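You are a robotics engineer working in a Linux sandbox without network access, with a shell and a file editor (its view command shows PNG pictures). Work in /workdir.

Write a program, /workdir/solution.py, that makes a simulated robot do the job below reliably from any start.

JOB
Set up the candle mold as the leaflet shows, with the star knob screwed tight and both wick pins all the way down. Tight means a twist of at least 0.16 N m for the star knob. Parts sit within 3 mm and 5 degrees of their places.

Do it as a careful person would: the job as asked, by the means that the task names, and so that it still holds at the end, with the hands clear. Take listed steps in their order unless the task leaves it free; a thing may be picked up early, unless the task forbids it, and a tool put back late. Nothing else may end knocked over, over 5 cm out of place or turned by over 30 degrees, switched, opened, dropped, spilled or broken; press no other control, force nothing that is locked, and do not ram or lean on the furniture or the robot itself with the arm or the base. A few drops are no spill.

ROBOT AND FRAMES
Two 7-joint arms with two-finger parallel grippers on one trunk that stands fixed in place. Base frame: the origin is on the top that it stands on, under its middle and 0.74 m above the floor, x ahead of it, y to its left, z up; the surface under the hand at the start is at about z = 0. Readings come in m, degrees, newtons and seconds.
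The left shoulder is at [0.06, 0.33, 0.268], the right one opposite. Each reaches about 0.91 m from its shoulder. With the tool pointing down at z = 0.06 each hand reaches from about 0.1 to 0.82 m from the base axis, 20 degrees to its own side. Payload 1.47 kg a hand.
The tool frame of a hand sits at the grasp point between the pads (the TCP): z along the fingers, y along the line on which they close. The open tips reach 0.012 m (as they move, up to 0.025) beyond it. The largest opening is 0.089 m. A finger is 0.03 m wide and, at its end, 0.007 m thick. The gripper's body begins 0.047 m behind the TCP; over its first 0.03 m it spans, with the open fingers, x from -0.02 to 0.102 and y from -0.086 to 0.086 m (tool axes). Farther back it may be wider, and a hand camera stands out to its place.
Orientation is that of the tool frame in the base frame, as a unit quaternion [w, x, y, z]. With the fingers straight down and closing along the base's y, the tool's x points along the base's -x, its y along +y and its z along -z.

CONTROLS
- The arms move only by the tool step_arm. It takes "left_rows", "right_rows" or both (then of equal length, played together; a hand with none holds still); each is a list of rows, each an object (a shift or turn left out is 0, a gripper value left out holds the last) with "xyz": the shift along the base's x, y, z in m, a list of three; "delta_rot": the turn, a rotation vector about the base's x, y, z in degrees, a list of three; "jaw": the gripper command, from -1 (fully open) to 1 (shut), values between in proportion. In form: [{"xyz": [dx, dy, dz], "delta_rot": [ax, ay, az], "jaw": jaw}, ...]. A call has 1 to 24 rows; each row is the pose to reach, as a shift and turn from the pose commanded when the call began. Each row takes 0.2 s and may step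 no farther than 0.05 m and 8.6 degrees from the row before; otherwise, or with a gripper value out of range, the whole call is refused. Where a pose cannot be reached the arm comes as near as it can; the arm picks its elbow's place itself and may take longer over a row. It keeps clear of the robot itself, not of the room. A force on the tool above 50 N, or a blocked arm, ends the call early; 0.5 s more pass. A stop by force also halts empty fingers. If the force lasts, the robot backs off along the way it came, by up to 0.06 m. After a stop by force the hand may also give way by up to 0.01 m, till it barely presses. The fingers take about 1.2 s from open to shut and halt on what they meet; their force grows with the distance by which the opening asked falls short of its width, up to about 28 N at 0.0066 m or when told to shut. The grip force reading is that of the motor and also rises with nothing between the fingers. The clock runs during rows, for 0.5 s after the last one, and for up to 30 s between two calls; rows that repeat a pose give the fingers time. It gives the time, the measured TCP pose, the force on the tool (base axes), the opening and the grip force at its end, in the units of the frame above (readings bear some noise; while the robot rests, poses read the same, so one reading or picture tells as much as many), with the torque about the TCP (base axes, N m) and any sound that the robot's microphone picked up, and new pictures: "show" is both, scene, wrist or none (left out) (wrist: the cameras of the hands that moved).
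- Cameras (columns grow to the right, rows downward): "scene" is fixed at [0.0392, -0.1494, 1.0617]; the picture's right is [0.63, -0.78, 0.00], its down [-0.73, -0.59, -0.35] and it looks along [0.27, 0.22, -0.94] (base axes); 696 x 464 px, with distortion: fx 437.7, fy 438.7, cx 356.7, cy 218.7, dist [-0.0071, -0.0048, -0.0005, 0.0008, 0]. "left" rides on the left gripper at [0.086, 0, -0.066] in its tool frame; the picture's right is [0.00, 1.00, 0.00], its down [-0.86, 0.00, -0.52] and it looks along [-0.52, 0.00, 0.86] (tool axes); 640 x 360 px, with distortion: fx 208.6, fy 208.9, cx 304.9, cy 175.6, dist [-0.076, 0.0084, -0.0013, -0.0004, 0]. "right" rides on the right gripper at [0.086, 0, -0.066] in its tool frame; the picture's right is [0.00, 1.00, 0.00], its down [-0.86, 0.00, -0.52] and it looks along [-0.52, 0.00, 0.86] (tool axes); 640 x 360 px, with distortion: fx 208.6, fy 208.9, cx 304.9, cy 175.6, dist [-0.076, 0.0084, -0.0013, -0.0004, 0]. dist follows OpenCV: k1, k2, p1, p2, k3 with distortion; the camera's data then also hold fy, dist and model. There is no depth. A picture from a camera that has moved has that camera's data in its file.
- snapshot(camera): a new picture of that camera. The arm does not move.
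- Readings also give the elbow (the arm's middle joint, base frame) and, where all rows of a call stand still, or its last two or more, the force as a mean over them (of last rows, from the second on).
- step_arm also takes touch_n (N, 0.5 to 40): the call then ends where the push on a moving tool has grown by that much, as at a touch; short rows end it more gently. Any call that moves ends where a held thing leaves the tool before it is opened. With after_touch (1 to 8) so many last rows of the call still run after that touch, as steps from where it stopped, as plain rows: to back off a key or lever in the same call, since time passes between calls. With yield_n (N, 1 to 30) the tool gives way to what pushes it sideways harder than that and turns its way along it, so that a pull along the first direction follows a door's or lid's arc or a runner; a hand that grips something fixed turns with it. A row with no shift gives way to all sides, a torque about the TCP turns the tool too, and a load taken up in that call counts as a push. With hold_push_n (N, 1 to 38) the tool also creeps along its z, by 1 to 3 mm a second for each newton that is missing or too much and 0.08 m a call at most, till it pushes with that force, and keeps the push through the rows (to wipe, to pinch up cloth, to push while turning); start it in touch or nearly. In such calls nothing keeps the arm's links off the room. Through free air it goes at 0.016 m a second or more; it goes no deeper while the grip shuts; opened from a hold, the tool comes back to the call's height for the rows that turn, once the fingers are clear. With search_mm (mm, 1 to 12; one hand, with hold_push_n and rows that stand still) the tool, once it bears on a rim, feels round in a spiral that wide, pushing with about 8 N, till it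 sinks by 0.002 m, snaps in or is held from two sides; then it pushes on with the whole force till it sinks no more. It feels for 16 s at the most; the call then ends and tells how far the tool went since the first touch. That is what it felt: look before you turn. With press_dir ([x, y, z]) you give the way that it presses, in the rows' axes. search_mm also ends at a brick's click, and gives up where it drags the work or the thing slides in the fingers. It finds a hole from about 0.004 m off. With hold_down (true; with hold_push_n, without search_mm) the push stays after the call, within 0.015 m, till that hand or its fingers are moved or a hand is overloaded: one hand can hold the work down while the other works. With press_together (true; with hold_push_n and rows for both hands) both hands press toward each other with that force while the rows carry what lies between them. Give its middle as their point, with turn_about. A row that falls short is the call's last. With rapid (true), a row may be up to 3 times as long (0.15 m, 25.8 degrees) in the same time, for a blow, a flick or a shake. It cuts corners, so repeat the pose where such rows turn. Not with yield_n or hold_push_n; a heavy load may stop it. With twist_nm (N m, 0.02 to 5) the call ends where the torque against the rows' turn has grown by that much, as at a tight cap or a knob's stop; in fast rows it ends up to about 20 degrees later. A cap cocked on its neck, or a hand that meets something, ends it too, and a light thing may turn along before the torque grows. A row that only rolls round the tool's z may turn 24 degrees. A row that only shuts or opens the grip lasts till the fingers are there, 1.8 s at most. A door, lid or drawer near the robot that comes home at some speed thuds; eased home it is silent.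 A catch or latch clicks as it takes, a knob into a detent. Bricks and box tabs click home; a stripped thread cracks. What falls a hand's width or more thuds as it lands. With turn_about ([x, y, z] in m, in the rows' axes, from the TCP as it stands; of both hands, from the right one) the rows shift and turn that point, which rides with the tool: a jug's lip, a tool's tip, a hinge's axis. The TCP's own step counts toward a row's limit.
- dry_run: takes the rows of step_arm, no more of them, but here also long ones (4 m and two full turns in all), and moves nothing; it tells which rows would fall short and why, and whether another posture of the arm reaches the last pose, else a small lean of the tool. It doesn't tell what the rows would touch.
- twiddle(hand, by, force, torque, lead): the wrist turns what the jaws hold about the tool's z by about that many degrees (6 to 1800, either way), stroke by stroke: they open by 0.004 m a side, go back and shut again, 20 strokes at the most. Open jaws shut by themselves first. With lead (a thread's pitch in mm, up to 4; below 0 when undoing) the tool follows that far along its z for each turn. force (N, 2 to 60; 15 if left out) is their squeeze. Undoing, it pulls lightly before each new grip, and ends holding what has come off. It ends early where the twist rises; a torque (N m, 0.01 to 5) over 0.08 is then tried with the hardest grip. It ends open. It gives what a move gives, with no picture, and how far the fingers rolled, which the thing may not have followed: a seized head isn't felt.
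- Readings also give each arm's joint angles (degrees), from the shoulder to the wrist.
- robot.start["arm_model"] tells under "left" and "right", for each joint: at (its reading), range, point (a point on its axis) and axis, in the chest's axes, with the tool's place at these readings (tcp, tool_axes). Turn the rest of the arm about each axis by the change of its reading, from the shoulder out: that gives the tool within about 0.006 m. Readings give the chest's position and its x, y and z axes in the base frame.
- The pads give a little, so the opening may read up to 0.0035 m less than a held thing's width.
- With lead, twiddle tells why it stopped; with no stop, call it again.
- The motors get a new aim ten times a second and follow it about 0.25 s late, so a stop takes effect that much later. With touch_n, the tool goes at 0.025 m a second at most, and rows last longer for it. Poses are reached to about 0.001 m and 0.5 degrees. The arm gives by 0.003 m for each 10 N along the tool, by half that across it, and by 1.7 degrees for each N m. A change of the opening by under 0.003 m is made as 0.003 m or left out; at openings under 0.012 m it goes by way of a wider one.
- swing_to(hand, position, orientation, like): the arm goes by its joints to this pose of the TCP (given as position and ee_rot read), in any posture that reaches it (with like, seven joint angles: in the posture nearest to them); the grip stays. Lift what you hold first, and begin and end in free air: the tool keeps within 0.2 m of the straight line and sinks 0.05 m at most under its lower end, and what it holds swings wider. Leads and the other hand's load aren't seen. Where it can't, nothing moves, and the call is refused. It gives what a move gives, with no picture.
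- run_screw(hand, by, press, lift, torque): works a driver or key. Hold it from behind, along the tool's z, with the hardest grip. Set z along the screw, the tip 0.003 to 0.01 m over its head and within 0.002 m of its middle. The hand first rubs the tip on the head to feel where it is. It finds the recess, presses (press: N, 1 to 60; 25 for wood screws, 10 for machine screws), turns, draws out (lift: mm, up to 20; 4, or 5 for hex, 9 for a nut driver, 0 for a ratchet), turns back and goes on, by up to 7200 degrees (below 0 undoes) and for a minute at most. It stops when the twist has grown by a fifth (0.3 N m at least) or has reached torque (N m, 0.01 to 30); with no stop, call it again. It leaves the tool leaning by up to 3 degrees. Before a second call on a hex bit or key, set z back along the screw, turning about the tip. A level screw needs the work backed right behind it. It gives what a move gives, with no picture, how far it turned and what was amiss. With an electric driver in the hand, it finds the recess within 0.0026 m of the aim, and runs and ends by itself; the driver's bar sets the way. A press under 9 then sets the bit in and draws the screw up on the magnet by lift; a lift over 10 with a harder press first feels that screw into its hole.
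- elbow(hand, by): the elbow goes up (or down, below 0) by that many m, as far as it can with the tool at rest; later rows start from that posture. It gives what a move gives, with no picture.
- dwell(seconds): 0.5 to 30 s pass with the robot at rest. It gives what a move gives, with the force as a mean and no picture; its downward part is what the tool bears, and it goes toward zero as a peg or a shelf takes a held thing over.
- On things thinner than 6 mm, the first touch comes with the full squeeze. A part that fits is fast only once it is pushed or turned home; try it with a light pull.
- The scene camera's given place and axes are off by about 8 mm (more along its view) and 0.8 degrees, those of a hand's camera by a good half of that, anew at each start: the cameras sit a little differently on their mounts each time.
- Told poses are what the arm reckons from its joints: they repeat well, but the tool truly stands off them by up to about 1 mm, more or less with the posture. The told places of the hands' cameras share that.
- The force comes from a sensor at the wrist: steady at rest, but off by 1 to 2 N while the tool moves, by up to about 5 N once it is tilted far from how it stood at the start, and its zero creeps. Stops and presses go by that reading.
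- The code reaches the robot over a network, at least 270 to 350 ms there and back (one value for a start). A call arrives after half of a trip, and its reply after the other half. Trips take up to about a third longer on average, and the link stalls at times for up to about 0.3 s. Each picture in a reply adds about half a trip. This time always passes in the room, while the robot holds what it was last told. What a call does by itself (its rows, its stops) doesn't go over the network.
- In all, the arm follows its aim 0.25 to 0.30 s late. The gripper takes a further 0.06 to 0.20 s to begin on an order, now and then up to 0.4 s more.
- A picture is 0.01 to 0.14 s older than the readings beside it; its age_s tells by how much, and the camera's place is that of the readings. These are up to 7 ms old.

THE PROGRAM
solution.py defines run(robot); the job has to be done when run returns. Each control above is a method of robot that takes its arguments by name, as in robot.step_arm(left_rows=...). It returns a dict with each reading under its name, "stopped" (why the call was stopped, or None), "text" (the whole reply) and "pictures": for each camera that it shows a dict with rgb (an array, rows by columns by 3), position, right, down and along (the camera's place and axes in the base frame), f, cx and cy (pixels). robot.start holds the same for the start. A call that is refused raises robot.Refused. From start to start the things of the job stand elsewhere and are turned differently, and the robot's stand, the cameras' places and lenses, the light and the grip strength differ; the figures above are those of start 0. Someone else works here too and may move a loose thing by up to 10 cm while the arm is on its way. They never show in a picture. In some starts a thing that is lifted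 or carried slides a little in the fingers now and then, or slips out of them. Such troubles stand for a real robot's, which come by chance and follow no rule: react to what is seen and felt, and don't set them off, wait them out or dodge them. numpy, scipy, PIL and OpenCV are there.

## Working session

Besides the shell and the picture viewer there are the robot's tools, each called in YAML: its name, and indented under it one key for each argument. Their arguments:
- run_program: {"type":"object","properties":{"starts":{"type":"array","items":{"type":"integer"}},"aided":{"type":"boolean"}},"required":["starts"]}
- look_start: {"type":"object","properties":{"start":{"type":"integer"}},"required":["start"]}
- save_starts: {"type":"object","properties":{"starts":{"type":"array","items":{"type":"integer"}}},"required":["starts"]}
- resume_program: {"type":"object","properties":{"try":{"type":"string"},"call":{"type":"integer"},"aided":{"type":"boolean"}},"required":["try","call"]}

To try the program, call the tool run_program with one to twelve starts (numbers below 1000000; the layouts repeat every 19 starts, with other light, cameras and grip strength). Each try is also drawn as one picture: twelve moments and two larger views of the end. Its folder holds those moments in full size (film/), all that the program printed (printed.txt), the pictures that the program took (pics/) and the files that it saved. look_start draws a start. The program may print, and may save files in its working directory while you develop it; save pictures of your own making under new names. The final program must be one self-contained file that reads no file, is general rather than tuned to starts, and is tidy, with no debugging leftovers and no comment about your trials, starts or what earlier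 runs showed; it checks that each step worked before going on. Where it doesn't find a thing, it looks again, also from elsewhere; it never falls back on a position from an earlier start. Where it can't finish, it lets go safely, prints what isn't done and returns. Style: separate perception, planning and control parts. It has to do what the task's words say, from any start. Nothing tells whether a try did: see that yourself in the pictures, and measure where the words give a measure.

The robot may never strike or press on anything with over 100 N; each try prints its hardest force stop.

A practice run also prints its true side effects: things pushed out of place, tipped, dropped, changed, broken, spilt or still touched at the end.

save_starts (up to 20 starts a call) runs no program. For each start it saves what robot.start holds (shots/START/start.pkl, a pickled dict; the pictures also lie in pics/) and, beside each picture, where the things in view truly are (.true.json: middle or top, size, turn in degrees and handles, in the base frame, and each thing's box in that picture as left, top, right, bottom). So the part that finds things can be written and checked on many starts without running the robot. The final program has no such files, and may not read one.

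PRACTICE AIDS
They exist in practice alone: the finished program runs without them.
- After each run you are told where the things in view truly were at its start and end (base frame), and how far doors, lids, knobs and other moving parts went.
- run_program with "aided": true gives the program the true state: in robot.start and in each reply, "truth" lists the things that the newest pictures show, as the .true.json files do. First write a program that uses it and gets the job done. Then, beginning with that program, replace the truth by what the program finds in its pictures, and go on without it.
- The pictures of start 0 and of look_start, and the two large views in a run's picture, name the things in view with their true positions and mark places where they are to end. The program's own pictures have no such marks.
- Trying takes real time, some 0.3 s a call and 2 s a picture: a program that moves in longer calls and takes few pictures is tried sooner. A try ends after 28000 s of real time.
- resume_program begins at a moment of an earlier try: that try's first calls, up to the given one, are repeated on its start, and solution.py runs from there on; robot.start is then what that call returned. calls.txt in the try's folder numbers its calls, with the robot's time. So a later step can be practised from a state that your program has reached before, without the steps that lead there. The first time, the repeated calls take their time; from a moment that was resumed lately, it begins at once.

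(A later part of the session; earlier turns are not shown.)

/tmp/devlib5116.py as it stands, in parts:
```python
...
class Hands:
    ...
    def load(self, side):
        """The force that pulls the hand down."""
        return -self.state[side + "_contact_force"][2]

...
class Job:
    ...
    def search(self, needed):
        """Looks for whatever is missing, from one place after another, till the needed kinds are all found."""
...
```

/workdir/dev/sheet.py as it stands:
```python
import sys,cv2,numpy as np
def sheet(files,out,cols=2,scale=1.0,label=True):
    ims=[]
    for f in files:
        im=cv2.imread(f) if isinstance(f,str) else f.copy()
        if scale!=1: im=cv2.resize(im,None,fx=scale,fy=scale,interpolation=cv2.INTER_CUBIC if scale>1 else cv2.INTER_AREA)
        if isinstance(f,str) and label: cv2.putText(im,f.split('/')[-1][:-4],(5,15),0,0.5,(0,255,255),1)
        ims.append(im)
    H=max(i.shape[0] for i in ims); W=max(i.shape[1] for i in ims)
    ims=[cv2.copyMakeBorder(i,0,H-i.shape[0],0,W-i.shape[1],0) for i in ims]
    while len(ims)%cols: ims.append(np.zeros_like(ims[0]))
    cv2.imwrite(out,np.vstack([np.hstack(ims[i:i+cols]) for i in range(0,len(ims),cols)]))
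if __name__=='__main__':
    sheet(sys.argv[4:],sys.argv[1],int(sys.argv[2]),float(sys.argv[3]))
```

```bash
cd /workdir/runs/012_start34; ls | head -100 | tr '\n' ' '; echo; cat printed.txt; grep -n -v "^   c[0-9]* t" log.txt | cut -c1-260 | head -150
```

```text
calls.txt film film.png log.txt pics printed.txt solution.py view001.pkl view002.pkl view003.pkl view004.pkl view005.pkl view006.pkl view007.pkl view008.pkl view009.pkl view010.pkl view011.pkl view012.pkl view013.pkl view014.pkl view015.pkl view016.pkl view017.pkl view018.pkl view019.pkl view020.pkl view021.pkl view022.pkl view023.pkl view024.pkl view025.pkl 
At the seal: things at the seal are not as they were.
At the seal: the right arm was stopped on its way: stopped (right hand): the held thing left the tool; the commanded pose is now the measured one.
At the seal: things at the seal are not as they were.
At the seal: no way was found to take the seal.
At the seal: no way was found to take the seal.
At the seal: no way was found to take the seal.
Not done: a seal is not fitted, a tube is not fitted, a tube is not fitted, a yoke is not fitted, a knob is not fitted, a pin is not fitted, a pin is not fitted, the knob is not tight.
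se:l-20 se:l0 se:r-30 se:l60* cpu 458
1:>> survey 
6:   c5 view1
8:   c7 view2
12:   c11 view3
14:   c13 view4
16:   c15 view5
18:   c17 view6
20:   c19 view7
24:   c23 view8
26:   c25 view9
28:   c27 view10
29:<< survey [('leaflet', [400.0, 129.0, 0.0], 0), ('base', [250.0, 123.0, 1.0], 0), ('board', [260.0, 324.0, -0.0], 0), ('board', [260.0, -124.0, -0.0], 0), ('tube', [265.0, 370.0, 9.0], 0), ('tube', [340.0, -305.0, 25.0], 90), ('seal', [205.0, 283.0, 9.0], 0
30:>> fetch 
31:<< fetch 35
32:>> take ('se:l-20', 3.7)
38:>> look_at 
39:   c33 view11
40:<< look_at ('seal', ([-0.7, -1.3, -0.7], 16.2, 17, 18.7), 0.96)
42:>> look_at 
43:   c35 view12
44:!! look_at Moved things at the seal are not as they were
45:!! take Moved things at the seal are not as they were
47:>> fetch 
48:<< fetch 39
49:>> take ('se:l0', 2.3)
51:>> look_at 
52:   c38 view13
53:<< look_at ('seal', ([-0.9, -0.6, -0.0], 0.0, 0, -11.5), 0.89)
55:>> look_at 
56:   c40 view14
57:<< look_at ('seal', ([0.2, -1.4, -0.6], 0.8, 0, 21.1), 0.95)
61:   c44 view15
62:>> check_hold 
63:<< check_hold (([-0.2, -1.3, -0.6], 0.5, 1, -14.9), [0.86, 0.78, 0.7, 0.61])
64:>> deliver 
66:>> insert 
67:>> sight 
68:>> look_at 
69:   c46 view16
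70:>> check_hold 
71:<< check_hold (([0.7, -0.4, -1.1], 0.2, 1, -14.9), [0.81, 0.73, 0.67, 0.58])
72:<< look_at ('base', ([-0.4, -0.8, 0.2], 0.0, 0, 0.2), 0.84)
73:<< sight ([254.2, 79.2, 36.7], [-0.7, 0.4, 26.5])
75:>> sight 
76:>> look_at 
77:   c48 view17
78:>> check_hold 
79:<< check_hold (([1.3, -0.8, -0.6], 0.2, 1, -14.9), [0.72, 0.65, 0.58, 0.52])
80:<< look_at ('base', ([0.6, -0.3, 0.1], 0.1, 0, 0.3), 0.74)
81:<< sight ([255.1, 79.8, 36.4], [-0.8, 0.6, 26.4])
83:>> lower 
86:<< lower 2.1
89:   c54 view18
90:report seal 0.72 [0.7, 0.1, 0.8] 0.3
92:>> fetch 
93:<< fetch 87
94:>> take ('se:r-30', 8.2)
100:>> look_at 
101:   c61 view19
102:<< look_at ('seal', ([-0.6, 0.8, 0.1], 0.0, 0, -28.4), 0.98)
104:>> look_at 
105:   c63 view20
106:<< look_at ('seal', ([-0.2, 0.6, 0.9], 0.1, 0, -27.6), 0.97)
110:   c67 view21
111:>> check_hold 
112:<< check_hold (([-0.8, -0.0, 0.3], 0.1, 0, -5.1), [0.76, 0.69, 0.61, 0.55])
113:>> deliver 
115:!! deliver Trouble the right arm was stopped on its way: stopped (right hand): the held thing left the tool; the commanded pose is now the measured one
116:>> search 
117:   c69 view22
118:>> fetch 
119:<< fetch 154
120:>> take ('se:l60*', 16.0)
126:>> look_at 
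127:   c75 view23
128:!! look_at Moved things at the seal are not as they were
129:!! take Moved things at the seal are not as they were
130:>> fetch 
131:!! fetch Stuck no way was found to take the seal
132:>> search 
133:   c76 view24
134:>> fetch 
135:!! fetch Stuck no way was found to take the seal
136:>> search 
137:   c77 view25
138:>> fetch 
139:!! fetch Stuck no way was found to take the seal
```

```bash
cd /workdir/runs/012_start23; cat printed.txt; grep -n "" log.txt | cut -c1-230 | tail -50
```

```text
At the yoke: the right arm was stopped on its way: stopped (right hand): the held thing left the tool; the commanded pose is now the measured one.
At the yoke: no way was found to take the yoke.
At the yoke: no way was found to take the yoke.
At the yoke: no way was found to take the yoke.
Not done: a yoke is not fitted, a knob is not fitted, a pin is not fitted, a pin is not fitted, the knob is not tight.
se:r0 se:l0 tu:l0 tu:r-45 yo:r0 cpu 51
206:>> check_hold 
207:<< check_hold (([0.3, 0.2, -1.0], 0.1, 180, 16.3), [0.43, 0.38, 0.34, 0.31])
208:<< look_at ('base', ([0.5, -1.2, 0.2], 0.0, 0, 0.3), 0.71)
209:<< sight ([431.3, -27.2, 100.0], [40.7, -0.1, 70.4])
210:   c107 t210 step_ r 1x xyz=[-0.1, 0.4, -6.5] delta_rot=[0.09, 0.04, 0.02]  -> [432.1, -27.3, 111.0] F[-0.4, 0.6, -0.7] Tz-0.02 op49.2 
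211:>> lower 
212:   c108 t214 step_ r 14x xyz=[0.0, 0.0, -13.0] {'touch_n': 3} -> [431.5, -27.2, 99.1] F[-0.6, 0.3, 2.3] Tz-0.01 op49.2 
213:   c109 t216 step_ r 3x xyz=[0.0, 0.0, 0.0] {'hold_push_n': 5} -> [431.5, -27.0, 99.0] F[-0.9, 0.0, 3.6] Tz-0.02 op49.2 
214:<< lower -1.0
215:   c110 t217 step_ r 1x jaw=-0.5  -> [431.4, -27.1, 99.0] F[-0.5, 0.6, 0.3] Tz-0.01 op66.5 
216:   c111 t219 step_ r 2x xyz=[-10.9, 23.9, 30.1]  -> [420.3, -3.3, 127.7] F[-0.5, 0.6, -0.1] Tz-0.02 op66.5 
217:   c112 view34
218:report tube 0.51 [1.0, 0.2, -0.7] 1.9
219:   c113 t220 step_ r 2x xyz=[-1.8, 3.3, 45.9] delta_rot=[-3.76, -1.38, -0.2]  -> [418.8, 0.4, 173.3] F[-0.5, 0.6, 0.1] Tz-0.03 op66.5 
220:>> fetch 
221:<< fetch 29
222:>> take ('yo:r0', 2.5)
223:   c114 t222 step_ r 1x jaw=0.15  -> [418.9, -0.3, 173.6] F[-0.5, 0.7, 0.2] Tz-0.02 op38.4 
224:   c115 t224 swing r   -> [268.2, 25.3, 425.8] F[0.0, 0.0, 0.0] Tz0.01 op38.4 
225:   c116 t226 swing r   -> [274.5, 31.2, 174.5] F[-0.1, 0.1, 0.2] Tz0.01 op38.4 
226:>> look_at 
227:   c117 view35
228:<< look_at ('yoke', ([-0.6, -0.2, -0.5], 0.0, 0, 0.1), 0.79)
229:   c118 t229 step_ r 3x xyz=[-0.0, 0.0, -97.2]  -> [275.0, 30.7, 77.9] F[0.2, 0.4, 0.3] Tz0.0 op38.4 
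230:>> look_at 
231:   c119 view36
232:<< look_at ('yoke', ([-0.3, 0.4, -0.5], 0.0, 0, 0.1), 0.55)
233:   c120 t232 step_ r 6x xyz=[0.6, 1.5, -40.3] delta_rot=[-0.0, -0.0, 0.15] {'touch_n': 5} -> [275.0, 32.5, 38.1] F[0.1, 0.1, 0.1] Tz0.01 op38.4 
234:   c121 t234 step_ r 1x jaw=1.0  -> [274.9, 32.5, 37.9] F[0.0, 0.1, 0.1] Tz0.01 op20.0 
235:   c122 t236 step_ r 4x xyz=[0.0, 0.0, 137.2] delta_rot=[0.0, 0.0, -0.15]  -> [274.5, 31.5, 174.2] F[-0.2, -0.2, -1.1] Tz0.0 op20.0 
236:   c123 view37
237:>> check_hold 
238:<< check_hold (([-0.8, -0.5, -1.1], 0.1, 0, -0.1), [0.49, 0.48, 0.43, 0.37])
239:>> deliver 
240:   c124 t238 swing r   -> [275.8, 31.7, 235.3] F[-0.1, 0.2, 0.0] Tz0.0 op0.0 stopped (right hand): the held thing left the tool; the commanded pose is now the measured one SOUND thud
241:!! deliver Trouble the right arm was stopped on its way: stopped (right hand): the held thing left the tool; the commanded pose is now the measured one
242:>> search 
243:   c125 view38
244:>> fetch 
245:!! fetch Stuck no way was found to take the yoke
246:>> search 
247:   c126 view39
248:>> fetch 
249:!! fetch Stuck no way was found to take the yoke
250:>> search 
251:   c127 view40
252:>> fetch 
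253:!! fetch Stuck no way was found to take the yoke
254:   c128 t263 swing r   -> [471.7, -328.5, 426.0] F[0.0, -0.1, 0.1] Tz0.0 op0.0 
255:   c129 t266 swing r   -> [199.4, -600.6, 399.6] F[-0.1, 0.0, 0.1] Tz0.0 op0.0 
```

```bash
cd /workdir/runs/012_start34; sed -n 92,140p log.txt | cut -c1-250; cat calls.txt | tail -15
```

```text
>> fetch 
<< fetch 87
>> take ('se:r-30', 8.2)
   c56 t169 step_ r 1x jaw=-0.37  -> [199.8, -600.1, 399.7] F[0.3, -0.5, 0.0] Tz0.01 op60.8 
   c57 t172 swing l   -> [470.7, 353.2, 425.6] F[-0.6, 0.4, -0.3] Tz0.0 op68.1 
   c58 t175 swing l   -> [200.9, 600.4, 400.2] F[-0.3, 0.0, -0.2] Tz0.0 op68.1 
   c59 t178 swing r   -> [465.6, -260.7, 425.3] F[-0.1, -0.2, -0.3] Tz0.01 op60.8 
   c60 t181 swing r   -> [192.9, 214.3, 174.2] F[-0.7, 0.6, -2.5] Tz-0.04 op60.8 
>> look_at 
   c61 view19
<< look_at ('seal', ([-0.6, 0.8, 0.1], 0.0, 0, -28.4), 0.98)
   c62 t183 step_ r 3x xyz=[9.3, 38.9, -101.0]  -> [202.8, 254.0, 74.3] F[-0.4, 0.2, -2.2] Tz-0.01 op60.8 
>> look_at 
   c63 view20
<< look_at ('seal', ([-0.2, 0.6, 0.9], 0.1, 0, -27.6), 0.97)
   c64 t186 step_ r 6x xyz=[1.7, 20.2, -33.7] delta_rot=[0.05, -0.02, -0.02] {'touch_n': 5} -> [204.5, 274.0, 40.1] F[-0.7, 0.5, -2.8] Tz-0.03 op60.8 
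   c65 t189 step_ r 1x jaw=1.0  -> [203.8, 273.4, 40.1] F[-1.0, -0.1, -2.1] Tz-0.04 op44.7 
   c66 t190 step_ r 5x xyz=[-20.9, -87.5, 136.0] delta_rot=[-0.05, 0.02, 0.02]  -> [182.5, 185.5, 175.6] F[-0.3, 0.1, -3.1] Tz0.0 op44.7 
   c67 view21
>> check_hold 
<< check_hold (([-0.8, -0.0, 0.3], 0.1, 0, -5.1), [0.76, 0.69, 0.61, 0.55])
>> deliver 
   c68 t194 swing r   -> [142.8, -42.3, 392.5] F[0.2, -0.8, 0.0] Tz0.0 op3.9 stopped (right hand): the held thing left the tool; the commanded pose is now the measured one SOUND thud
!! deliver Trouble the right arm was stopped on its way: stopped (right hand): the held thing left the tool; the commanded pose is now the measured one
>> search 
   c69 view22
>> fetch 
<< fetch 154
>> take ('se:l60*', 16.0)
   c70 t226 step_ l 1x jaw=-0.37  -> [200.9, 600.4, 400.1] F[-0.5, -0.3, 0.0] Tz0.0 op61.1  SOUND thud
   c71 t229 swing r   -> [430.5, -508.3, 425.4] F[-0.2, -0.2, -0.2] Tz0.0 op0.0 
   c72 t231 swing r   -> [199.3, -600.5, 399.9] F[0.0, -0.5, 0.0] Tz0.0 op0.0 
   c73 t233 swing l   -> [446.7, 474.0, 425.0] F[-0.7, 0.2, -0.2] Tz0.0 op61.1 
   c74 t236 swing l   -> [200.8, 76.5, 174.9] F[-0.6, 0.5, -0.4] Tz-0.05 op61.1 
>> look_at 
   c75 view23
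!! look_at Moved things at the seal are not as they were
!! take Moved things at the seal are not as they were
>> fetch 
!! fetch Stuck no way was found to take the seal
>> search 
   c76 view24
>> fetch 
!! fetch Stuck no way was found to take the seal
>> search 
   c77 view25
>> fetch 
!! fetch Stuck no way was found to take the seal
   c78 t330 swing l   -> [333.9, 251.5, 397.5] F[0.1, 0.3, 0.0] Tz-0.01 op61.1 
65 188.6 s step_arm
66 190.4 s step_arm
67 190.8 s snapshot
68 194.0 s swing_to
69 194.3 s snapshot
70 225.9 s step_arm
71 229.2 s swing_to
72 230.9 s swing_to
73 232.8 s swing_to
74 235.5 s swing_to
75 235.8 s snapshot
76 266.3 s snapshot
77 296.8 s snapshot
78 329.7 s swing_to
79 332.3 s swing_to
```

View /workdir/runs/012_start34/film.png

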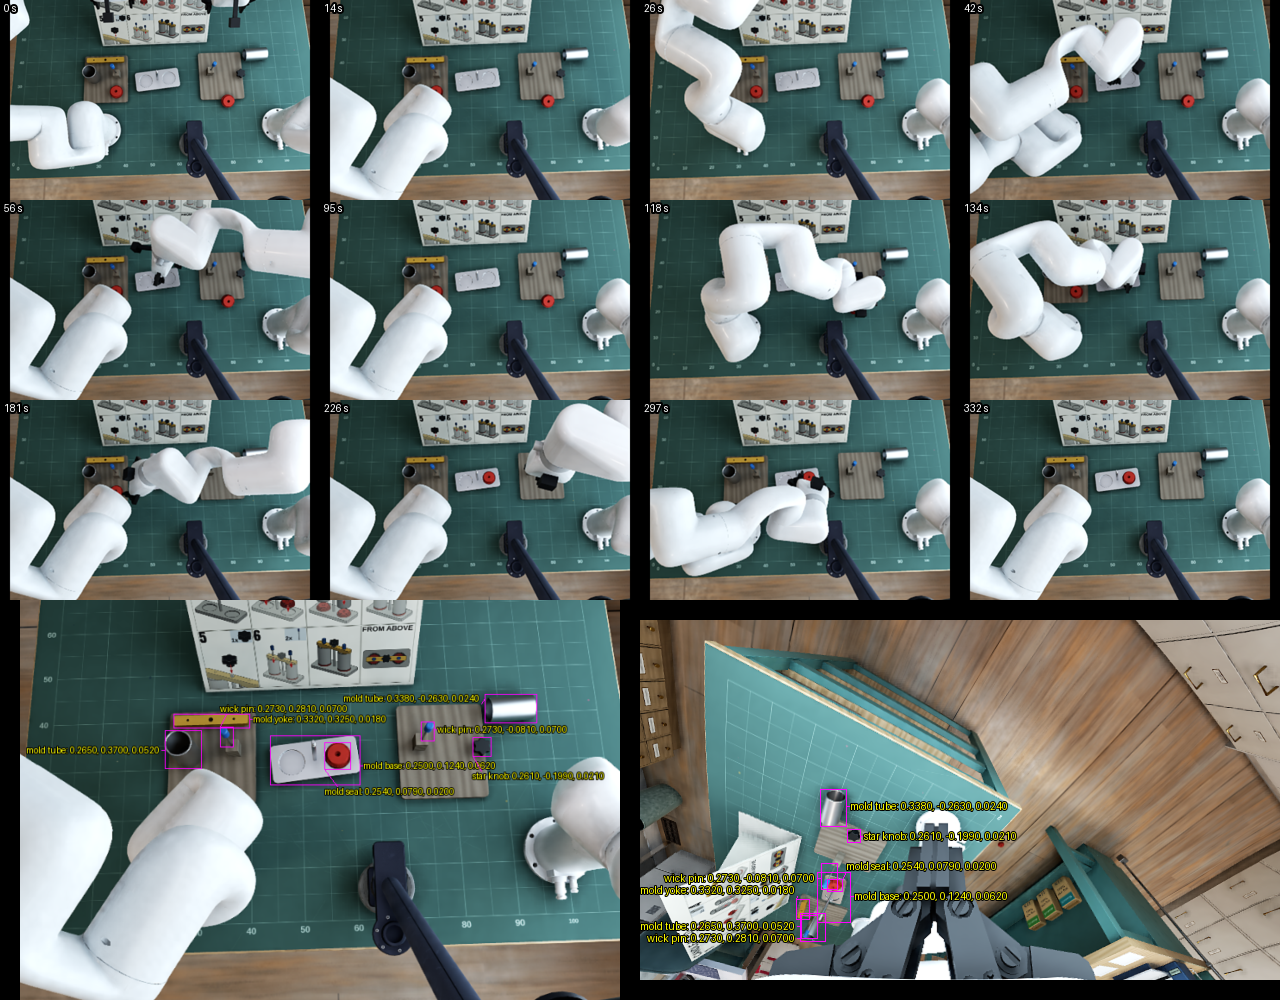

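View /workdir/runs/012_start23/film.png

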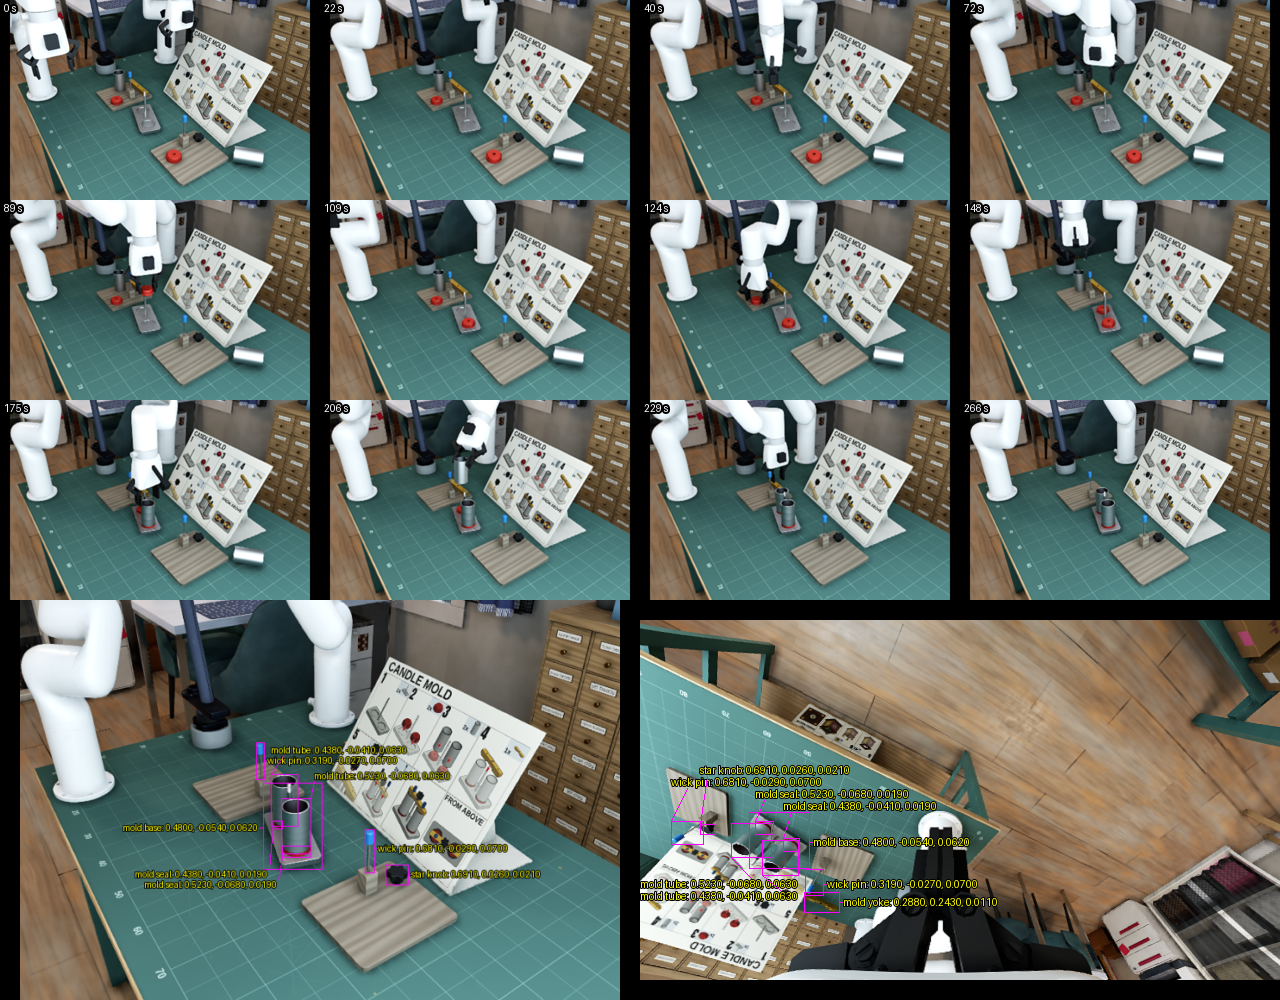

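```bash
cd /workdir/runs; for r in 012_start*; do echo "== $r: $(tail -1 $r/printed.txt)"; python3 - "$r" <<'E'
import re,sys
L=open(sys.argv[1]+'/log.txt').read().split('\n')
out=[];cur=None
for l in L:
    if l.startswith('>> take'): name=l.split("'")[1]
    if l.startswith('>> deliver'): cur=[]
    elif cur is not None and 'swing' in l and '->' in l:
        cur.append(round(float(re.search(r'-> \[.*?, .*?, (.*?)\]',l).group(1))))
    elif cur is not None and (l.startswith('>> insert') or l.startswith('!!') or 'view' in l):
        out.append(f'{name}{cur}'); cur=None
print('   ',' '.join(out))
E
done; grep -l "left the tool" */log.txt */printed.txt 2>/dev/null
```

```text
== 012_start19: se:r0 se:r-30 tu:l-10 tu:r-30 tu:r-30 yo:r0 kn:r0 kn:l10* kn:l0 pi:r0 pi:l0 cpu 75
    se:r0[175] se:r-30[235, 175] tu:l-10[282, 222] tu:r-30[426, 223] yo:r0[175] kn:l10*[180] kn:l0[189] pi:r0[268] pi:l0[270]
== 012_start21: se:l0 se:l10 tu:l0 tu:r10 yo:r0 kn:l20* kn:l0 pi:l0 pi:r0 cpu 47
    se:l0[175] se:l10[235, 176] tu:l0[223] tu:r10[223] yo:r0[174] kn:l20*[179] kn:l0[188] pi:l0[410, 271] pi:r0[329, 269]
== 012_start22: se:r0 se:l0 tu:l0 tu:r-45 yo:r0 kn:l0 kn:r0 pi:l0 pi:l0 cpu 51
    se:r0[176] se:l0[175] tu:l0[222] tu:r-45[426, 219] yo:r0[174] kn:r0[187] pi:l0[409, 270] pi:l0[426, 268]
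== 012_start23: se:r0 se:l0 tu:l0 tu:r-45 yo:r0 cpu 51
    se:r0[175] se:l0[175] tu:l0[221] tu:r-45[425, 223] yo:r0[235]
== 012_start24: se:r0 se:l0 tu:l0 tu:l20 yo:r10 kn:l0 pi:l0 pi:l0 cpu 41
    se:r0[175] se:l0[175] tu:l0[223] tu:l20[225] yo:r10[175] kn:l0[189] pi:l0[269] pi:l0[270]
== 012_start26: se:l10 se:l0 se:r-30* se:r10 tu:l0 tu:l-10 yo:r0 kn:l0 pi:r0 pi:r0 cpu 156
    se:l10[176] se:r-30*[425, 176] se:r10[426, 175] tu:l0[224] tu:l-10[282, 223] yo:r0[175] kn:l0[188] pi:r0[330, 270] pi:r0[426, 269]
== 012_start27: se:l-20 se:r-30 tu:l-10 tu:r-30 yo:r0 kn:l0 pi:r0 pi:r0 cpu 131
    se:l-20[174] se:r-30[399, 174] tu:l-10[398, 223] tu:r-30[399, 228] yo:r0[176] kn:l0[188] pi:r0[330, 269] pi:r0[330, 270]
== 012_start29: se:r10 se:r-30 tu:l-10 tu:l-50 yo:r0 kn:r0 kn:l-10* kn:l0 pi:r0 pi:l0 cpu 86
    se:r10[175] se:r-30[235, 176] tu:l-10[398, 223] tu:l-50[280, 221] yo:r0[175] kn:l-10*[241, 180] kn:l0[187] pi:r0[329, 269] pi:l0[330, 270]
== 012_start32: se:r0 se:l0 tu:l0 tu:l10 yo:l0 kn:r105* kn:r0 pi:r0 pi:l0 cpu 50
    se:r0[174] se:l0[174] tu:l0[222] tu:l10[223] yo:l0[175] kn:r105*[426, 181] kn:r0[191] pi:r0[330, 268] pi:l0[408, 268]
== 012_start34: se:l-20 se:l0 se:r-30 se:l60* cpu 458
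    se:l0[174] se:r-30[392]
== 012_start35: se:r10 se:l0 tu:l0 tu:l20 yo:r10 kn:l0 pi:l0 pi:l0 cpu 45
    se:r10[426, 175] se:l0[175] tu:l0[223] tu:l20[224] yo:r10[177] kn:l0[188] pi:l0[271] pi:l0[269]
== 012_start37: se:l-10 se:r-30 tu:l0 tu:l-10 yo:r0 kn:l-75* kn:l-75* kn:r60* kn:l0 pi:r0 pi:l0 cpu 134
    se:l-10[175] se:r-30[236, 176] tu:l0[223] tu:l-10[398, 224] yo:r0[175] kn:l-75*[183] kn:r60*[239, 175] kn:l0[189] pi:r0[269] pi:l0[267]
011_start14/log.txt
012_start23/log.txt
012_start34/log.txt
012_start23/printed.txt
012_start34/printed.txt
```

```bash
cd /workdir/runs; for r in 012_start32 012_start19 012_start26 012_start29; do echo "== $r"; cat $r/printed.txt; done; grep -n "look_at ('base'\|^>> take\|^report\|lower\|start_thread\|screw_down" 012_start32/log.txt | cut -c1-150 | grep -v ">> lower"
```

```text
== 012_start32
The mold is set up.
se:r0 se:l0 tu:l0 tu:l10 yo:l0 kn:r105* kn:r0 pi:r0 pi:l0 cpu 50
== 012_start19
At the tube: things at the tube are not as they were.
At the knob: no free way was found for the right arm.
The mold is set up.
se:r0 se:r-30 tu:l-10 tu:r-30 tu:r-30 yo:r0 kn:r0 kn:l10* kn:l0 pi:r0 pi:l0 cpu 75
== 012_start26
At the seal: no free way was found for the left arm.
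The mold is set up.
se:l10 se:l0 se:r-30* se:r10 tu:l0 tu:l-10 yo:r0 kn:l0 pi:r0 pi:r0 cpu 156
== 012_start29
At the knob: no free way was found for the right arm.
The mold is set up.
se:r10 se:r-30 tu:l-10 tu:l-50 yo:r0 kn:r0 kn:l-10* kn:l0 pi:r0 pi:l0 cpu 86
33:>> take ('se:r0', 2.2)
57:<< look_at ('base', ([0.5, 0.1, 0.3], 0.0, 0, 0.4), 0.83)
65:<< look_at ('base', ([0.9, 0.3, 0.1], 0.0, 0, 0.4), 0.7)
71:<< lower 1.9
75:report seal 0.9 [0.8, 0.0, -0.0] 1.0
79:>> take ('se:l0', 2.2)
106:<< look_at ('base', ([0.3, -0.5, 0.0], 0.0, 0, 0.6), 0.88)
114:<< look_at ('base', ([0.6, -1.1, 0.4], 0.1, 0, 0.6), 0.63)
120:<< lower 1.7
124:report seal 0.87 [0.2, -0.3, -0.1] 0.3
128:>> take ('tu:l0', 0.4)
151:<< look_at ('base', ([0.4, -0.3, -0.0], 0.0, 0, 0.6), 0.96)
159:<< look_at ('base', ([-0.4, -1.9, 0.1], 0.0, 0, 0.7), 0.86)
165:<< lower -0.2
169:report tube 0.74 [0.2, 0.1, 0.3] 0.1
173:>> take ('tu:l10', 0.9)
196:<< look_at ('base', ([0.1, -0.8, -0.1], 0.1, 0, 0.5), 0.83)
204:<< look_at ('base', ([0.7, -1.4, -0.2], 0.2, 0, 0.5), 0.78)
210:<< lower -0.4
214:report tube 0.75 [1.5, 0.4, 0.8] 0.6
218:>> take ('yo:l0', 2.5)
242:<< look_at ('base', ([0.4, -0.8, 0.0], 0.1, 0, 0.5), 0.75)
250:<< look_at ('base', ([0.6, -0.8, -0.0], 0.1, 0, 0.4), 0.76)
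256:<< lower 0.3
260:report yoke 0.91 [-0.5, -0.1, 0.1] 0.2
264:>> take ('kn:r105*', 9.1)
298:>> take ('kn:r0', 5.7)
322:<< look_at ('base', ([0.4, 0.1, 0.0], 0.1, 0, 0.6), 0.76)
330:<< look_at ('base', ([0.8, 0.1, 0.2], 0.1, 0, 0.6), 0.73)
336:<< lower -0.5
337:>> start_thread 
341:<< start_thread True
342:>> screw_down 
347:<< screw_down True
351:report knob 0.26 [-1.8, 1.8, 0.0] 0.2
355:>> take ('pi:r0', 1.1)
380:<< look_at ('base', ([-0.1, 1.0, -0.0], 0.0, 0, -0.4), 0.65)
388:<< look_at ('base', ([0.2, 0.7, 0.0], 0.0, 0, -0.4), 0.67)
394:<< lower 93.2
401:<< look_at ('base', ([-0.3, 0.7, 0.0], 0.0, 0, -0.3), 0.64)
409:<< lower -0.1
413:report pin 0.9 [-0.0, 0.0, -0.2] 0.0
417:>> take ('pi:l0', 1.2)
445:<< look_at ('base', ([0.1, -0.1, 0.0], 0.1, 0, -0.4), 0.73)
453:<< look_at ('base', ([0.0, 0.7, 0.0], 0.1, 0, -0.4), 0.69)
461:<< lower -0.4
465:report pin 0.98 [0.0, 0.1, -0.1] 0.0
```

```bash
cd /workdir/runs; python3 - <<'E'
import pickle,glob
for r in ('012_start32','012_start19','012_start27','012_start37'):
    last=None; print(r)
    for f in sorted(glob.glob(r+'/view*.pkl')):
        v=pickle.load(open(f,'rb'))
        for t in v['truth']:
            if 'base' in t.get('name',''):
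                k={a:t[a] for a in t if a in('middle','top','position','yaw','turn','tilt')}
                if k!=last: print('  ',f[-11:],k)
                last=k
E
sed -n 330,355p 012_start32/log.txt | cut -c1-260
```

```text
012_start32
   view001.pkl {'yaw': -22.0, 'tilt': 0}
   view051.pkl {'yaw': -27.0, 'tilt': 0}
012_start19
   view001.pkl {'yaw': -85.0, 'tilt': 0}
   view054.pkl {'yaw': -86.0, 'tilt': 0}
012_start27
   view001.pkl {'yaw': -73.0, 'tilt': 0}
012_start37
   view001.pkl {'yaw': -80.0, 'tilt': 0}
   view058.pkl {'yaw': -79.0, 'tilt': 0}
<< look_at ('base', ([0.8, 0.1, 0.2], 0.1, 0, 0.6), 0.73)
<< sight ([492.8, -36.3, 155.5], [-6.9, 0.1, 39.0])
   c164 t328 step_ r 1x xyz=[0.4, -0.0, -6.9] delta_rot=[0.0, -0.07, -0.02]  -> [492.8, -35.9, 165.6] F[0.0, -1.0, -0.2] Tz0.0 op36.0 
>> lower 
   c165 t330 step_ r 5x xyz=[0.0, 0.0, -4.9] {'touch_n': 3} -> [492.8, -35.7, 162.2] F[0.1, -0.8, 0.4] Tz0.0 op36.0 stopped in row 5 (right hand): the force on the tool changed by as much as was asked; the commanded pose now l
   c166 t331 step_ r 3x xyz=[0.0, 0.0, 0.0] {'hold_push_n': 5} -> [492.8, -35.7, 162.2] F[-2.1, -2.5, 5.5] Tz0.0 op36.0 
<< lower -0.5
>> start_thread 
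   c167 t337 step_ r 16x delta_rot=[-5.85, -8.28, -188.73] {'hold_push_n': 4, 'twist_nm': 0.12} -> [487.0, -33.1, 163.3] F[-1.7, -3.6, 0.9] Tz-0.04 op36.0 stopped in row 16 (right hand): the torque grew by the amount asked; the commanded pose is now the measur
   c168 t338 step_ r 1x xyz=[0.0, 0.0, 0.8]  -> [486.9, -33.3, 163.3] F[-0.9, -3.1, -1.3] Tz-0.03 op36.0 
   c169 t339 step_ r 1x xyz=[0.0, 0.0, 0.8]  -> [487.1, -33.2, 163.3] F[-0.4, -3.1, -4.4] Tz0.0 op36.0 
<< start_thread True
>> screw_down 
   c170 t405 twidd r  {'by': 1800, 'lead': 1.25, 'torque': 0.22} -> [490.9, -30.6, 162.0] F[0.3, -1.1, 0.0] Tz0.0 op53.3 
   c171 t480 twidd r  {'by': 1800, 'lead': 1.25, 'torque': 0.22} -> [490.7, -30.6, 159.5] F[0.1, -1.3, 0.0] Tz0.01 op52.1 the twist at the wrist rose to the torque asked for
   c172 t482 step_ r 1x jaw=1.0  -> [490.7, -30.5, 159.5] F[1.1, -0.7, -0.1] Tz0.0 op31.9 
   c173 t484 step_ r 24x delta_rot=[-0.93, -1.05, -23.96] {'hold_push_n': 8, 'twist_nm': 0.22} -> [490.7, -30.5, 159.5] F[0.7, -0.9, 0.3] Tz-0.21 op31.9 stopped in row 3 (right hand): the torque grew by the amount asked; the commanded pose is now the measured 
<< screw_down True
   c174 t485 step_ r 1x jaw=-0.21  -> [490.7, -30.5, 159.5] F[0.3, -1.4, 0.0] Tz0.01 op53.9 
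   c175 t486 step_ r 2x xyz=[1.5, 1.7, 39.9]  -> [492.3, -28.7, 199.2] F[0.0, -1.4, 0.1] Tz-0.01 op53.9 
   c176 view51
report knob 0.26 [-1.8, 1.8, 0.0] 0.2
   c177 t492 step_ r 14x xyz=[1.8, -5.2, 14.1] delta_rot=[3.78, 4.35, 107.17]  -> [494.5, -34.5, 212.8] F[-0.1, -1.7, -0.1] Tz0.01 op53.9 
>> fetch 
<< fetch 43
>> take ('pi:r0', 1.1)
```

```bash
cd /workdir/runs; grep -n -B8 -A30 "left the tool" 011_start14/log.txt | cut -c1-220; cat /workdir/dev/truthlib.py; cat /workdir/dev/replay.py /workdir/dev/data.py
```

```text
119-   c75 view23
120-<< look_at ('tube', ([0.9, -0.0, 0.3], 0.2, 0, 24.7), np.float64(0.74))
121-   c76 t182 step_ r 2x xyz=[-1.3, 0.7, -49.1] delta_rot=[-0.0, 0.1, -0.33] jaw=-0.5  -> [266.5, 364.7, 125.8] F[0.2, 0.0, 0.1] Tz-0.01 op66.8 
122->> look_at 
123-   c77 view24
124-<< look_at ('tube', ([0.8, -0.1, 0.7], 0.4, 0, 25.0), np.float64(0.7))
125-   c78 t186 step_ r 6x xyz=[-0.7, 5.0, -37.7] delta_rot=[0.35, 0.18, -0.08] {'touch_n': 5} -> [265.6, 369.7, 87.6] F[-0.1, 0.1, 0.4] Tz0.0 op66.8 
126-   c79 t188 step_ r 1x jaw=1.0  -> [265.4, 370.0, 88.1] F[-0.1, 0.2, 0.5] Tz-0.01 op48.3 
127:   c80 t190 step_ r 5x xyz=[-10.7, -38.8, 136.1] delta_rot=[-0.42, -0.36, 0.43]  -> [255.2, 330.8, 223.7] F[0.2, 0.1, -0.1] Tz-0.01 op15.0 stopped in row 5 (right hand): the held thing left the tool; the commanded po
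128-   c81 view25
129->> check_hold 
130-!! check_hold Moved the tube slipped out
131-!! take Moved the tube slipped out
132->> search 
133-   c82 view26
134->> take ('tu:r0', np.float64(0.7))
135-   c83 t199 swing r   -> [255.6, 331.0, 174.6] F[0.1, 0.2, 0.2] Tz-0.02 op0.0 
136->> look_at 
137-   c84 view27
138-<< look_at ('tube', ([0.8, 0.4, 0.6], 0.1, 0, 22.5), np.float64(0.76))
139-   c85 t202 step_ r 2x xyz=[-0.1, -0.6, -47.7] delta_rot=[-0.17, 0.11, 0.19] jaw=-0.5  -> [255.0, 330.4, 127.3] F[0.5, 0.4, 0.0] Tz-0.02 op51.1 
140->> look_at 
141-   c86 view28
142-<< look_at ('tube', ([0.7, 0.3, 0.8], 0.3, 0, 21.4), np.float64(0.74))
143-   c87 t205 step_ r 7x xyz=[0.7, -0.3, -39.4] delta_rot=[0.32, -0.0, -0.4] {'touch_n': 5} -> [256.4, 329.7, 88.0] F[0.5, 0.1, 0.3] Tz-0.02 op66.5 
144-   c88 t208 step_ r 1x jaw=1.0  -> [256.4, 329.5, 87.7] F[0.4, 0.3, 0.4] Tz-0.02 op48.3 
145-   c89 t210 step_ r 5x xyz=[-12.0, -37.8, 135.9] delta_rot=[0.03, 0.01, 0.29]  -> [243.6, 291.5, 223.9] F[0.4, 0.1, -0.7] Tz-0.02 op48.3 
146-   c90 view29
147->> check_hold 
148-<< check_hold (([1.0, -0.6, 0.5], 0.7, 0, -26.6), [np.float64(0.64), np.float64(0.57), np.float64(0.51), np.float64(0.45)])
149->> deliver 
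150-   c91 t212 swing r   -> [238.1, 158.0, 222.3] F[0.3, -0.1, -0.4] Tz-0.02 op48.3 
151->> look_at 
152-   c92 view30
153->> check_hold 
154-<< check_hold (([0.4, -0.7, 0.7], 0.4, 1, -26.3), [np.float64(0.54), np.float64(0.54), np.float64(0.47), np.float64(0.42)])
155-<< look_at ('base', ([0.4, 0.5, 0.1], 0.0, 0, -0.1), np.float64(0.91))
156-   c93 t214 step_ r 3x xyz=[0.8, 0.1, -106.1] delta_rot=[0.3, -0.29, 0.16]  -> [238.6, 159.2, 117.2] F[-0.1, 0.1, -0.7] Tz-0.03 op48.3 
157->> insert 

def things_from_truth(truth):
    out=[]
    for t in truth:
        kind=t['name'].split()[-1]; c=np.array(t['centre']); R=spin('z',t['yaw'])
        if kind=='leaflet': T=shift(c[0],c[1])@R@shift(y=-0.0965)
        elif kind=='board': T=shift(c[0],c[1])@R
        else: T=shift(*c)@R@spin('x',t['tilt'] if t['tilt']>3 else 0)@shift(z=-t['size'][2]/2)
        out.append(Thing(kind,T)); out[-1].centre=c; out[-1].height=t['size'][2]; out[-1].raw={k:t[k] for k in('centre','yaw','tilt')}
        if kind=='pin' and abs(c[2]-0.07)<0.003: out.append(Thing('holder',shift(c[0],c[1])))
    return out
"""Replays the survey of a real run from its pickled views: gives scene, mounts."""
from data import *
import re
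def replay(run):
    V=load(run); L=open(f'/workdir/runs/{run}/log.txt').read(); n=len(re.findall(r'view\d+',L[:L.index('<< survey')]))
    start=pickle.load(open('/workdir/shots/%d/start.pkl'%(int(run.split('start')[1])%38 if int(run.split('start')[1])>38 else int(run.split('start')[1])),'rb'))
    arms={h:S.Arm(h,start) for h in S.SIDES}; sc=S.Scene([a.column(0.065) for a in arms.values()]); M=new_mounts()
    for h in S.SIDES: M[h].place=next(S.carry(S.invert(tool_of(v)),v['pic']['position']) for v in V if v['side']==h)
    W=[view_of(v,M) for v in V]; ov=W[:4]; sc.map_table(ov); sc.discover(ov,ov,("leaflet","base","board","seal","yoke"))
    for h in S.SIDES: sc.calibrate(M[h],[w for w in W[:n] if w.mount is M[h]])
    sc.things,sc.calibrated=[],True; sc.discover(ov,W[:n])
    return V,W,sc,M,n,arms
import pickle,glob,sys,json,numpy as np,cv2
sys.path.insert(0,'/workdir/dev')
from sheet import sheet
np.set_printoptions(precision=4,suppress=True,linewidth=200)
def load(run):
    fs=sorted(glob.glob(f'/workdir/runs/{run}/view*.pkl'))
    return [pickle.load(open(f,'rb')) for f in fs] if fs else pickle.load(open(f'/workdir/runs/{run}/log.pkl','rb'))
def tile(ims,cols,out):
    ims=list(ims)
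    while len(ims)%cols: ims.append(np.zeros_like(ims[0]))
    cv2.imwrite(out,np.vstack([np.hstack(ims[i:i+cols]) for i in range(0,len(ims),cols)])[:,:,::-1])
RUNS=sorted(r.split('/')[-1] for r in glob.glob('/workdir/runs/009*'))
import subprocess,importlib.util
def lib():
    src=''.join(open(f).read() for f in sorted(glob.glob('/workdir/dev/src/[0-5]*.py')))+open('/workdir/dev/truthlib.py').read()
    import os,types; m=types.ModuleType('devlib'); f='/tmp/devlib%d.py'%os.getpid(); open(f,'w').write(src); sys.modules['devlib']=m; exec(compile(src,f,'exec'),m.__dict__); return m
S=lib()
def tool_of(v,side=None):
    side=side or v['side']; w,x,y,z=v['state'][side+'_ee_rot']; return S.frame(S.Rotation.from_quat([x,y,z,w]).as_matrix(),v['state'][side+'_position'])
def new_mounts(): return {h:S.Mount(np.array([0.086,0,-0.066])) for h in S.SIDES}
def view_of(v,mounts): return S.View(v['pic'],mounts[v['side']],tool_of(v),v['state'][v['side']+'_opening'])
def draw(view,things,reach=3,zoom=1,box=None,others=()):
    im=view.rgb; x0=y0=0
    if box is not None:
        c=view.pixels(box[0][None])[0]; x0=int(np.clip(c[0]-box[1],0,640-2*box[1])); y0=int(np.clip(c[1]-box[2],0,360-2*box[2])); im=im[y0:y0+2*box[2],x0:x0+2*box[1]]
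    im=cv2.resize(im,None,fx=zoom,fy=zoom,interpolation=cv2.INTER_CUBIC)
    mem=[(t,k,p,[s.at(p) for s in S.SOLIDS[k]]) for t in list(things)+[o for o in others if o not in things] for k,p in t.members()]
    for t,k,p,own in mem:
        if k=='holder' or t not in things: continue
        P,sl,off,sure=S.find_edges(view,k,p,[s for m in mem if m[3] is not own for s in m[3]],reach)
        if len(P):
            for u,o,s in zip((view.pixels(P)-(x0,y0)+0.5)*zoom-0.5,off,sure):
                good=s*np.exp(-o*o/2); cv2.circle(im,tuple(np.round(u).astype(int).tolist()),int(zoom>2),(0,255,0) if good>0.4 else (255,0,255),-1)
    return im
```

```bash
cd /workdir/runs; sed -n 262,331p 012_start32/log.txt | cut -c1-230
```

```text
>> fetch 
<< fetch 36
>> take ('kn:r105*', 9.1)
   c130 t259 step_ r 1x jaw=-0.21  -> [199.1, -600.2, 400.2] F[0.1, -0.6, 0.0] Tz0.0 op54.2 
   c131 t262 swing l   -> [467.8, 387.3, 425.8] F[-0.3, -0.4, 0.3] Tz-0.01 op38.4 
   c132 t264 swing l   -> [201.6, 599.6, 400.7] F[0.0, 0.1, 0.1] Tz-0.01 op38.4 
   c133 t268 swing r   -> [470.9, -326.6, 425.3] F[-0.1, -0.8, -0.1] Tz0.0 op54.2 
   c134 t271 swing r   -> [783.0, 28.9, 175.5] F[0.3, -1.4, -0.1] Tz0.17 op54.2 
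>> look_at 
   c135 view41
<< look_at ('knob', ([0.3, -0.4, -0.8], 51.6, 54, 28.3), 0.77)
   c136 t274 step_ r 3x xyz=[0.0, 0.0, -116.1]  -> [782.9, 29.5, 58.6] F[0.3, -1.3, -0.4] Tz0.14 op54.2 
>> look_at 
   c137 view42
<< look_at ('knob', ([-0.2, -0.3, -0.9], 52.5, 54, 28.1), 0.76)
   c138 t277 step_ r 7x xyz=[33.2, -3.4, -23.5] delta_rot=[-0.79, 1.66, -0.99] {'touch_n': 5} -> [816.0, 25.6, 35.9] F[0.5, -1.3, 0.0] Tz0.15 op54.2 
   c139 t280 step_ r 1x jaw=1.0  -> [816.2, 26.6, 35.5] F[0.2, -1.3, 0.2] Tz0.12 op36.0 
   c140 t282 step_ r 5x xyz=[0.0, 0.0, 145.4] delta_rot=[0.79, -1.66, 0.99]  -> [816.6, 26.7, 181.1] F[0.4, -1.1, 0.0] Tz0.13 op36.0 
   c141 view43
>> check_hold 
<< check_hold (([-0.1, -1.1, -0.5], 50.9, 52, 1.5), [0.82, 0.76, 0.67, 0.6])
>> deliver 
>> set_down 
   c142 t286 swing r   -> [463.9, -251.8, 425.5] F[-0.1, -0.8, -0.3] Tz0.01 op36.0 
   c143 t290 swing r   -> [438.4, -198.0, 181.1] F[0.0, -0.6, -0.7] Tz-0.06 op36.0 
   c144 view44
>> check_hold 
<< check_hold (([0.7, 1.2, -1.5], 51.1, 52, 1.7), [0.67, 0.6, 0.56, 0.48])
   c145 t292 step_ r 4x xyz=[-0.3, -0.3, -137.3] delta_rot=[-0.0, 0.02, 0.05]  -> [438.5, -198.5, 43.0] F[0.1, -0.3, -0.4] Tz-0.04 op36.0 
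   c146 t295 step_ r 12x xyz=[0.0, 0.0, -12.0] {'touch_n': 3} -> [438.1, -198.0, 35.7] F[-0.2, -0.6, 0.2] Tz-0.06 op36.0 stopped in row 10 (right hand): the force on the tool changed by as much as was asked; the commanded pose now
   c147 t296 step_ r 1x jaw=-0.21  -> [438.1, -198.0, 35.6] F[-0.2, -0.3, -0.2] Tz-0.04 op53.6 
   c148 t298 step_ r 3x xyz=[25.8, -19.6, 23.5]  -> [463.9, -218.1, 58.7] F[0.1, -0.5, -0.5] Tz-0.05 op53.6 
   c149 view45
   c150 t300 step_ r 3x xyz=[0.0, -0.2, 115.9] delta_rot=[-0.0, -0.09, 0.01]  -> [463.7, -217.8, 175.1] F[-0.2, -0.3, -0.7] Tz-0.05 op53.6 
>> fetch 
<< fetch 39
>> take ('kn:r0', 5.7)
   c151 t307 swing r   -> [396.4, -163.8, 235.1] F[0.3, -1.5, -0.4] Tz0.12 op53.6 
   c152 t309 swing r   -> [396.2, -163.9, 174.5] F[0.5, -1.4, -0.4] Tz0.09 op53.6 
>> look_at 
   c153 view46
<< look_at ('knob', ([0.3, 0.1, -0.2], 51.4, 54, 1.5), 0.8)
   c154 t312 step_ r 3x xyz=[0.0, -0.0, -111.9]  -> [396.5, -163.5, 62.9] F[0.3, -1.4, -0.1] Tz0.11 op53.6 
>> look_at 
   c155 view47
<< look_at ('knob', ([0.1, 0.3, -0.3], 51.6, 54, 1.0), 0.78)
   c156 t315 step_ r 7x xyz=[23.9, -20.0, -25.1] delta_rot=[0.06, -0.31, -1.75] {'touch_n': 5} -> [420.1, -184.1, 37.9] F[0.2, -1.5, -0.3] Tz0.12 op53.6 
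   c157 t317 step_ r 1x jaw=1.0  -> [419.8, -184.2, 37.8] F[0.1, -1.4, -0.1] Tz0.1 op36.0 
   c158 t319 step_ r 5x xyz=[0.0, 0.0, 145.0] delta_rot=[-0.06, 0.31, 1.75]  -> [420.1, -184.1, 183.0] F[0.4, -1.4, -0.3] Tz0.09 op36.0 
   c159 view48
>> check_hold 
<< check_hold (([0.6, -1.4, 1.0], 54.5, 54, -1.0), [0.42, 0.51, 0.58, 0.51])
>> deliver 
   c160 t324 swing r   -> [493.0, -35.4, 190.8] F[0.0, -0.7, -0.4] Tz0.0 op36.0 
>> insert 
>> sight 
>> look_at 
   c161 view49
>> check_hold 
<< check_hold (([1.1, 1.2, -0.3], 0.2, 2, 0.9), [0.74, 0.68, 0.62, 0.54])
<< look_at ('base', ([0.4, 0.1, 0.0], 0.1, 0, 0.6), 0.76)
<< sight ([492.4, -36.2, 155.4], [-6.9, 0.2, 39.0])
   c162 t326 step_ r 2x xyz=[-0.4, -0.6, -18.2] delta_rot=[-0.13, 0.04, 0.23]  -> [493.0, -35.6, 173.0] F[0.3, -1.0, -0.1] Tz0.0 op36.0 
>> sight 
>> look_at 
   c163 view50
>> check_hold 
<< check_hold (([1.1, 1.0, 1.0], 0.1, 2, 0.3), [0.78, 0.7, 0.64, 0.56])
<< look_at ('base', ([0.8, 0.1, 0.2], 0.1, 0, 0.6), 0.73)
<< sight ([492.8, -36.3, 155.5], [-6.9, 0.1, 39.0])
```

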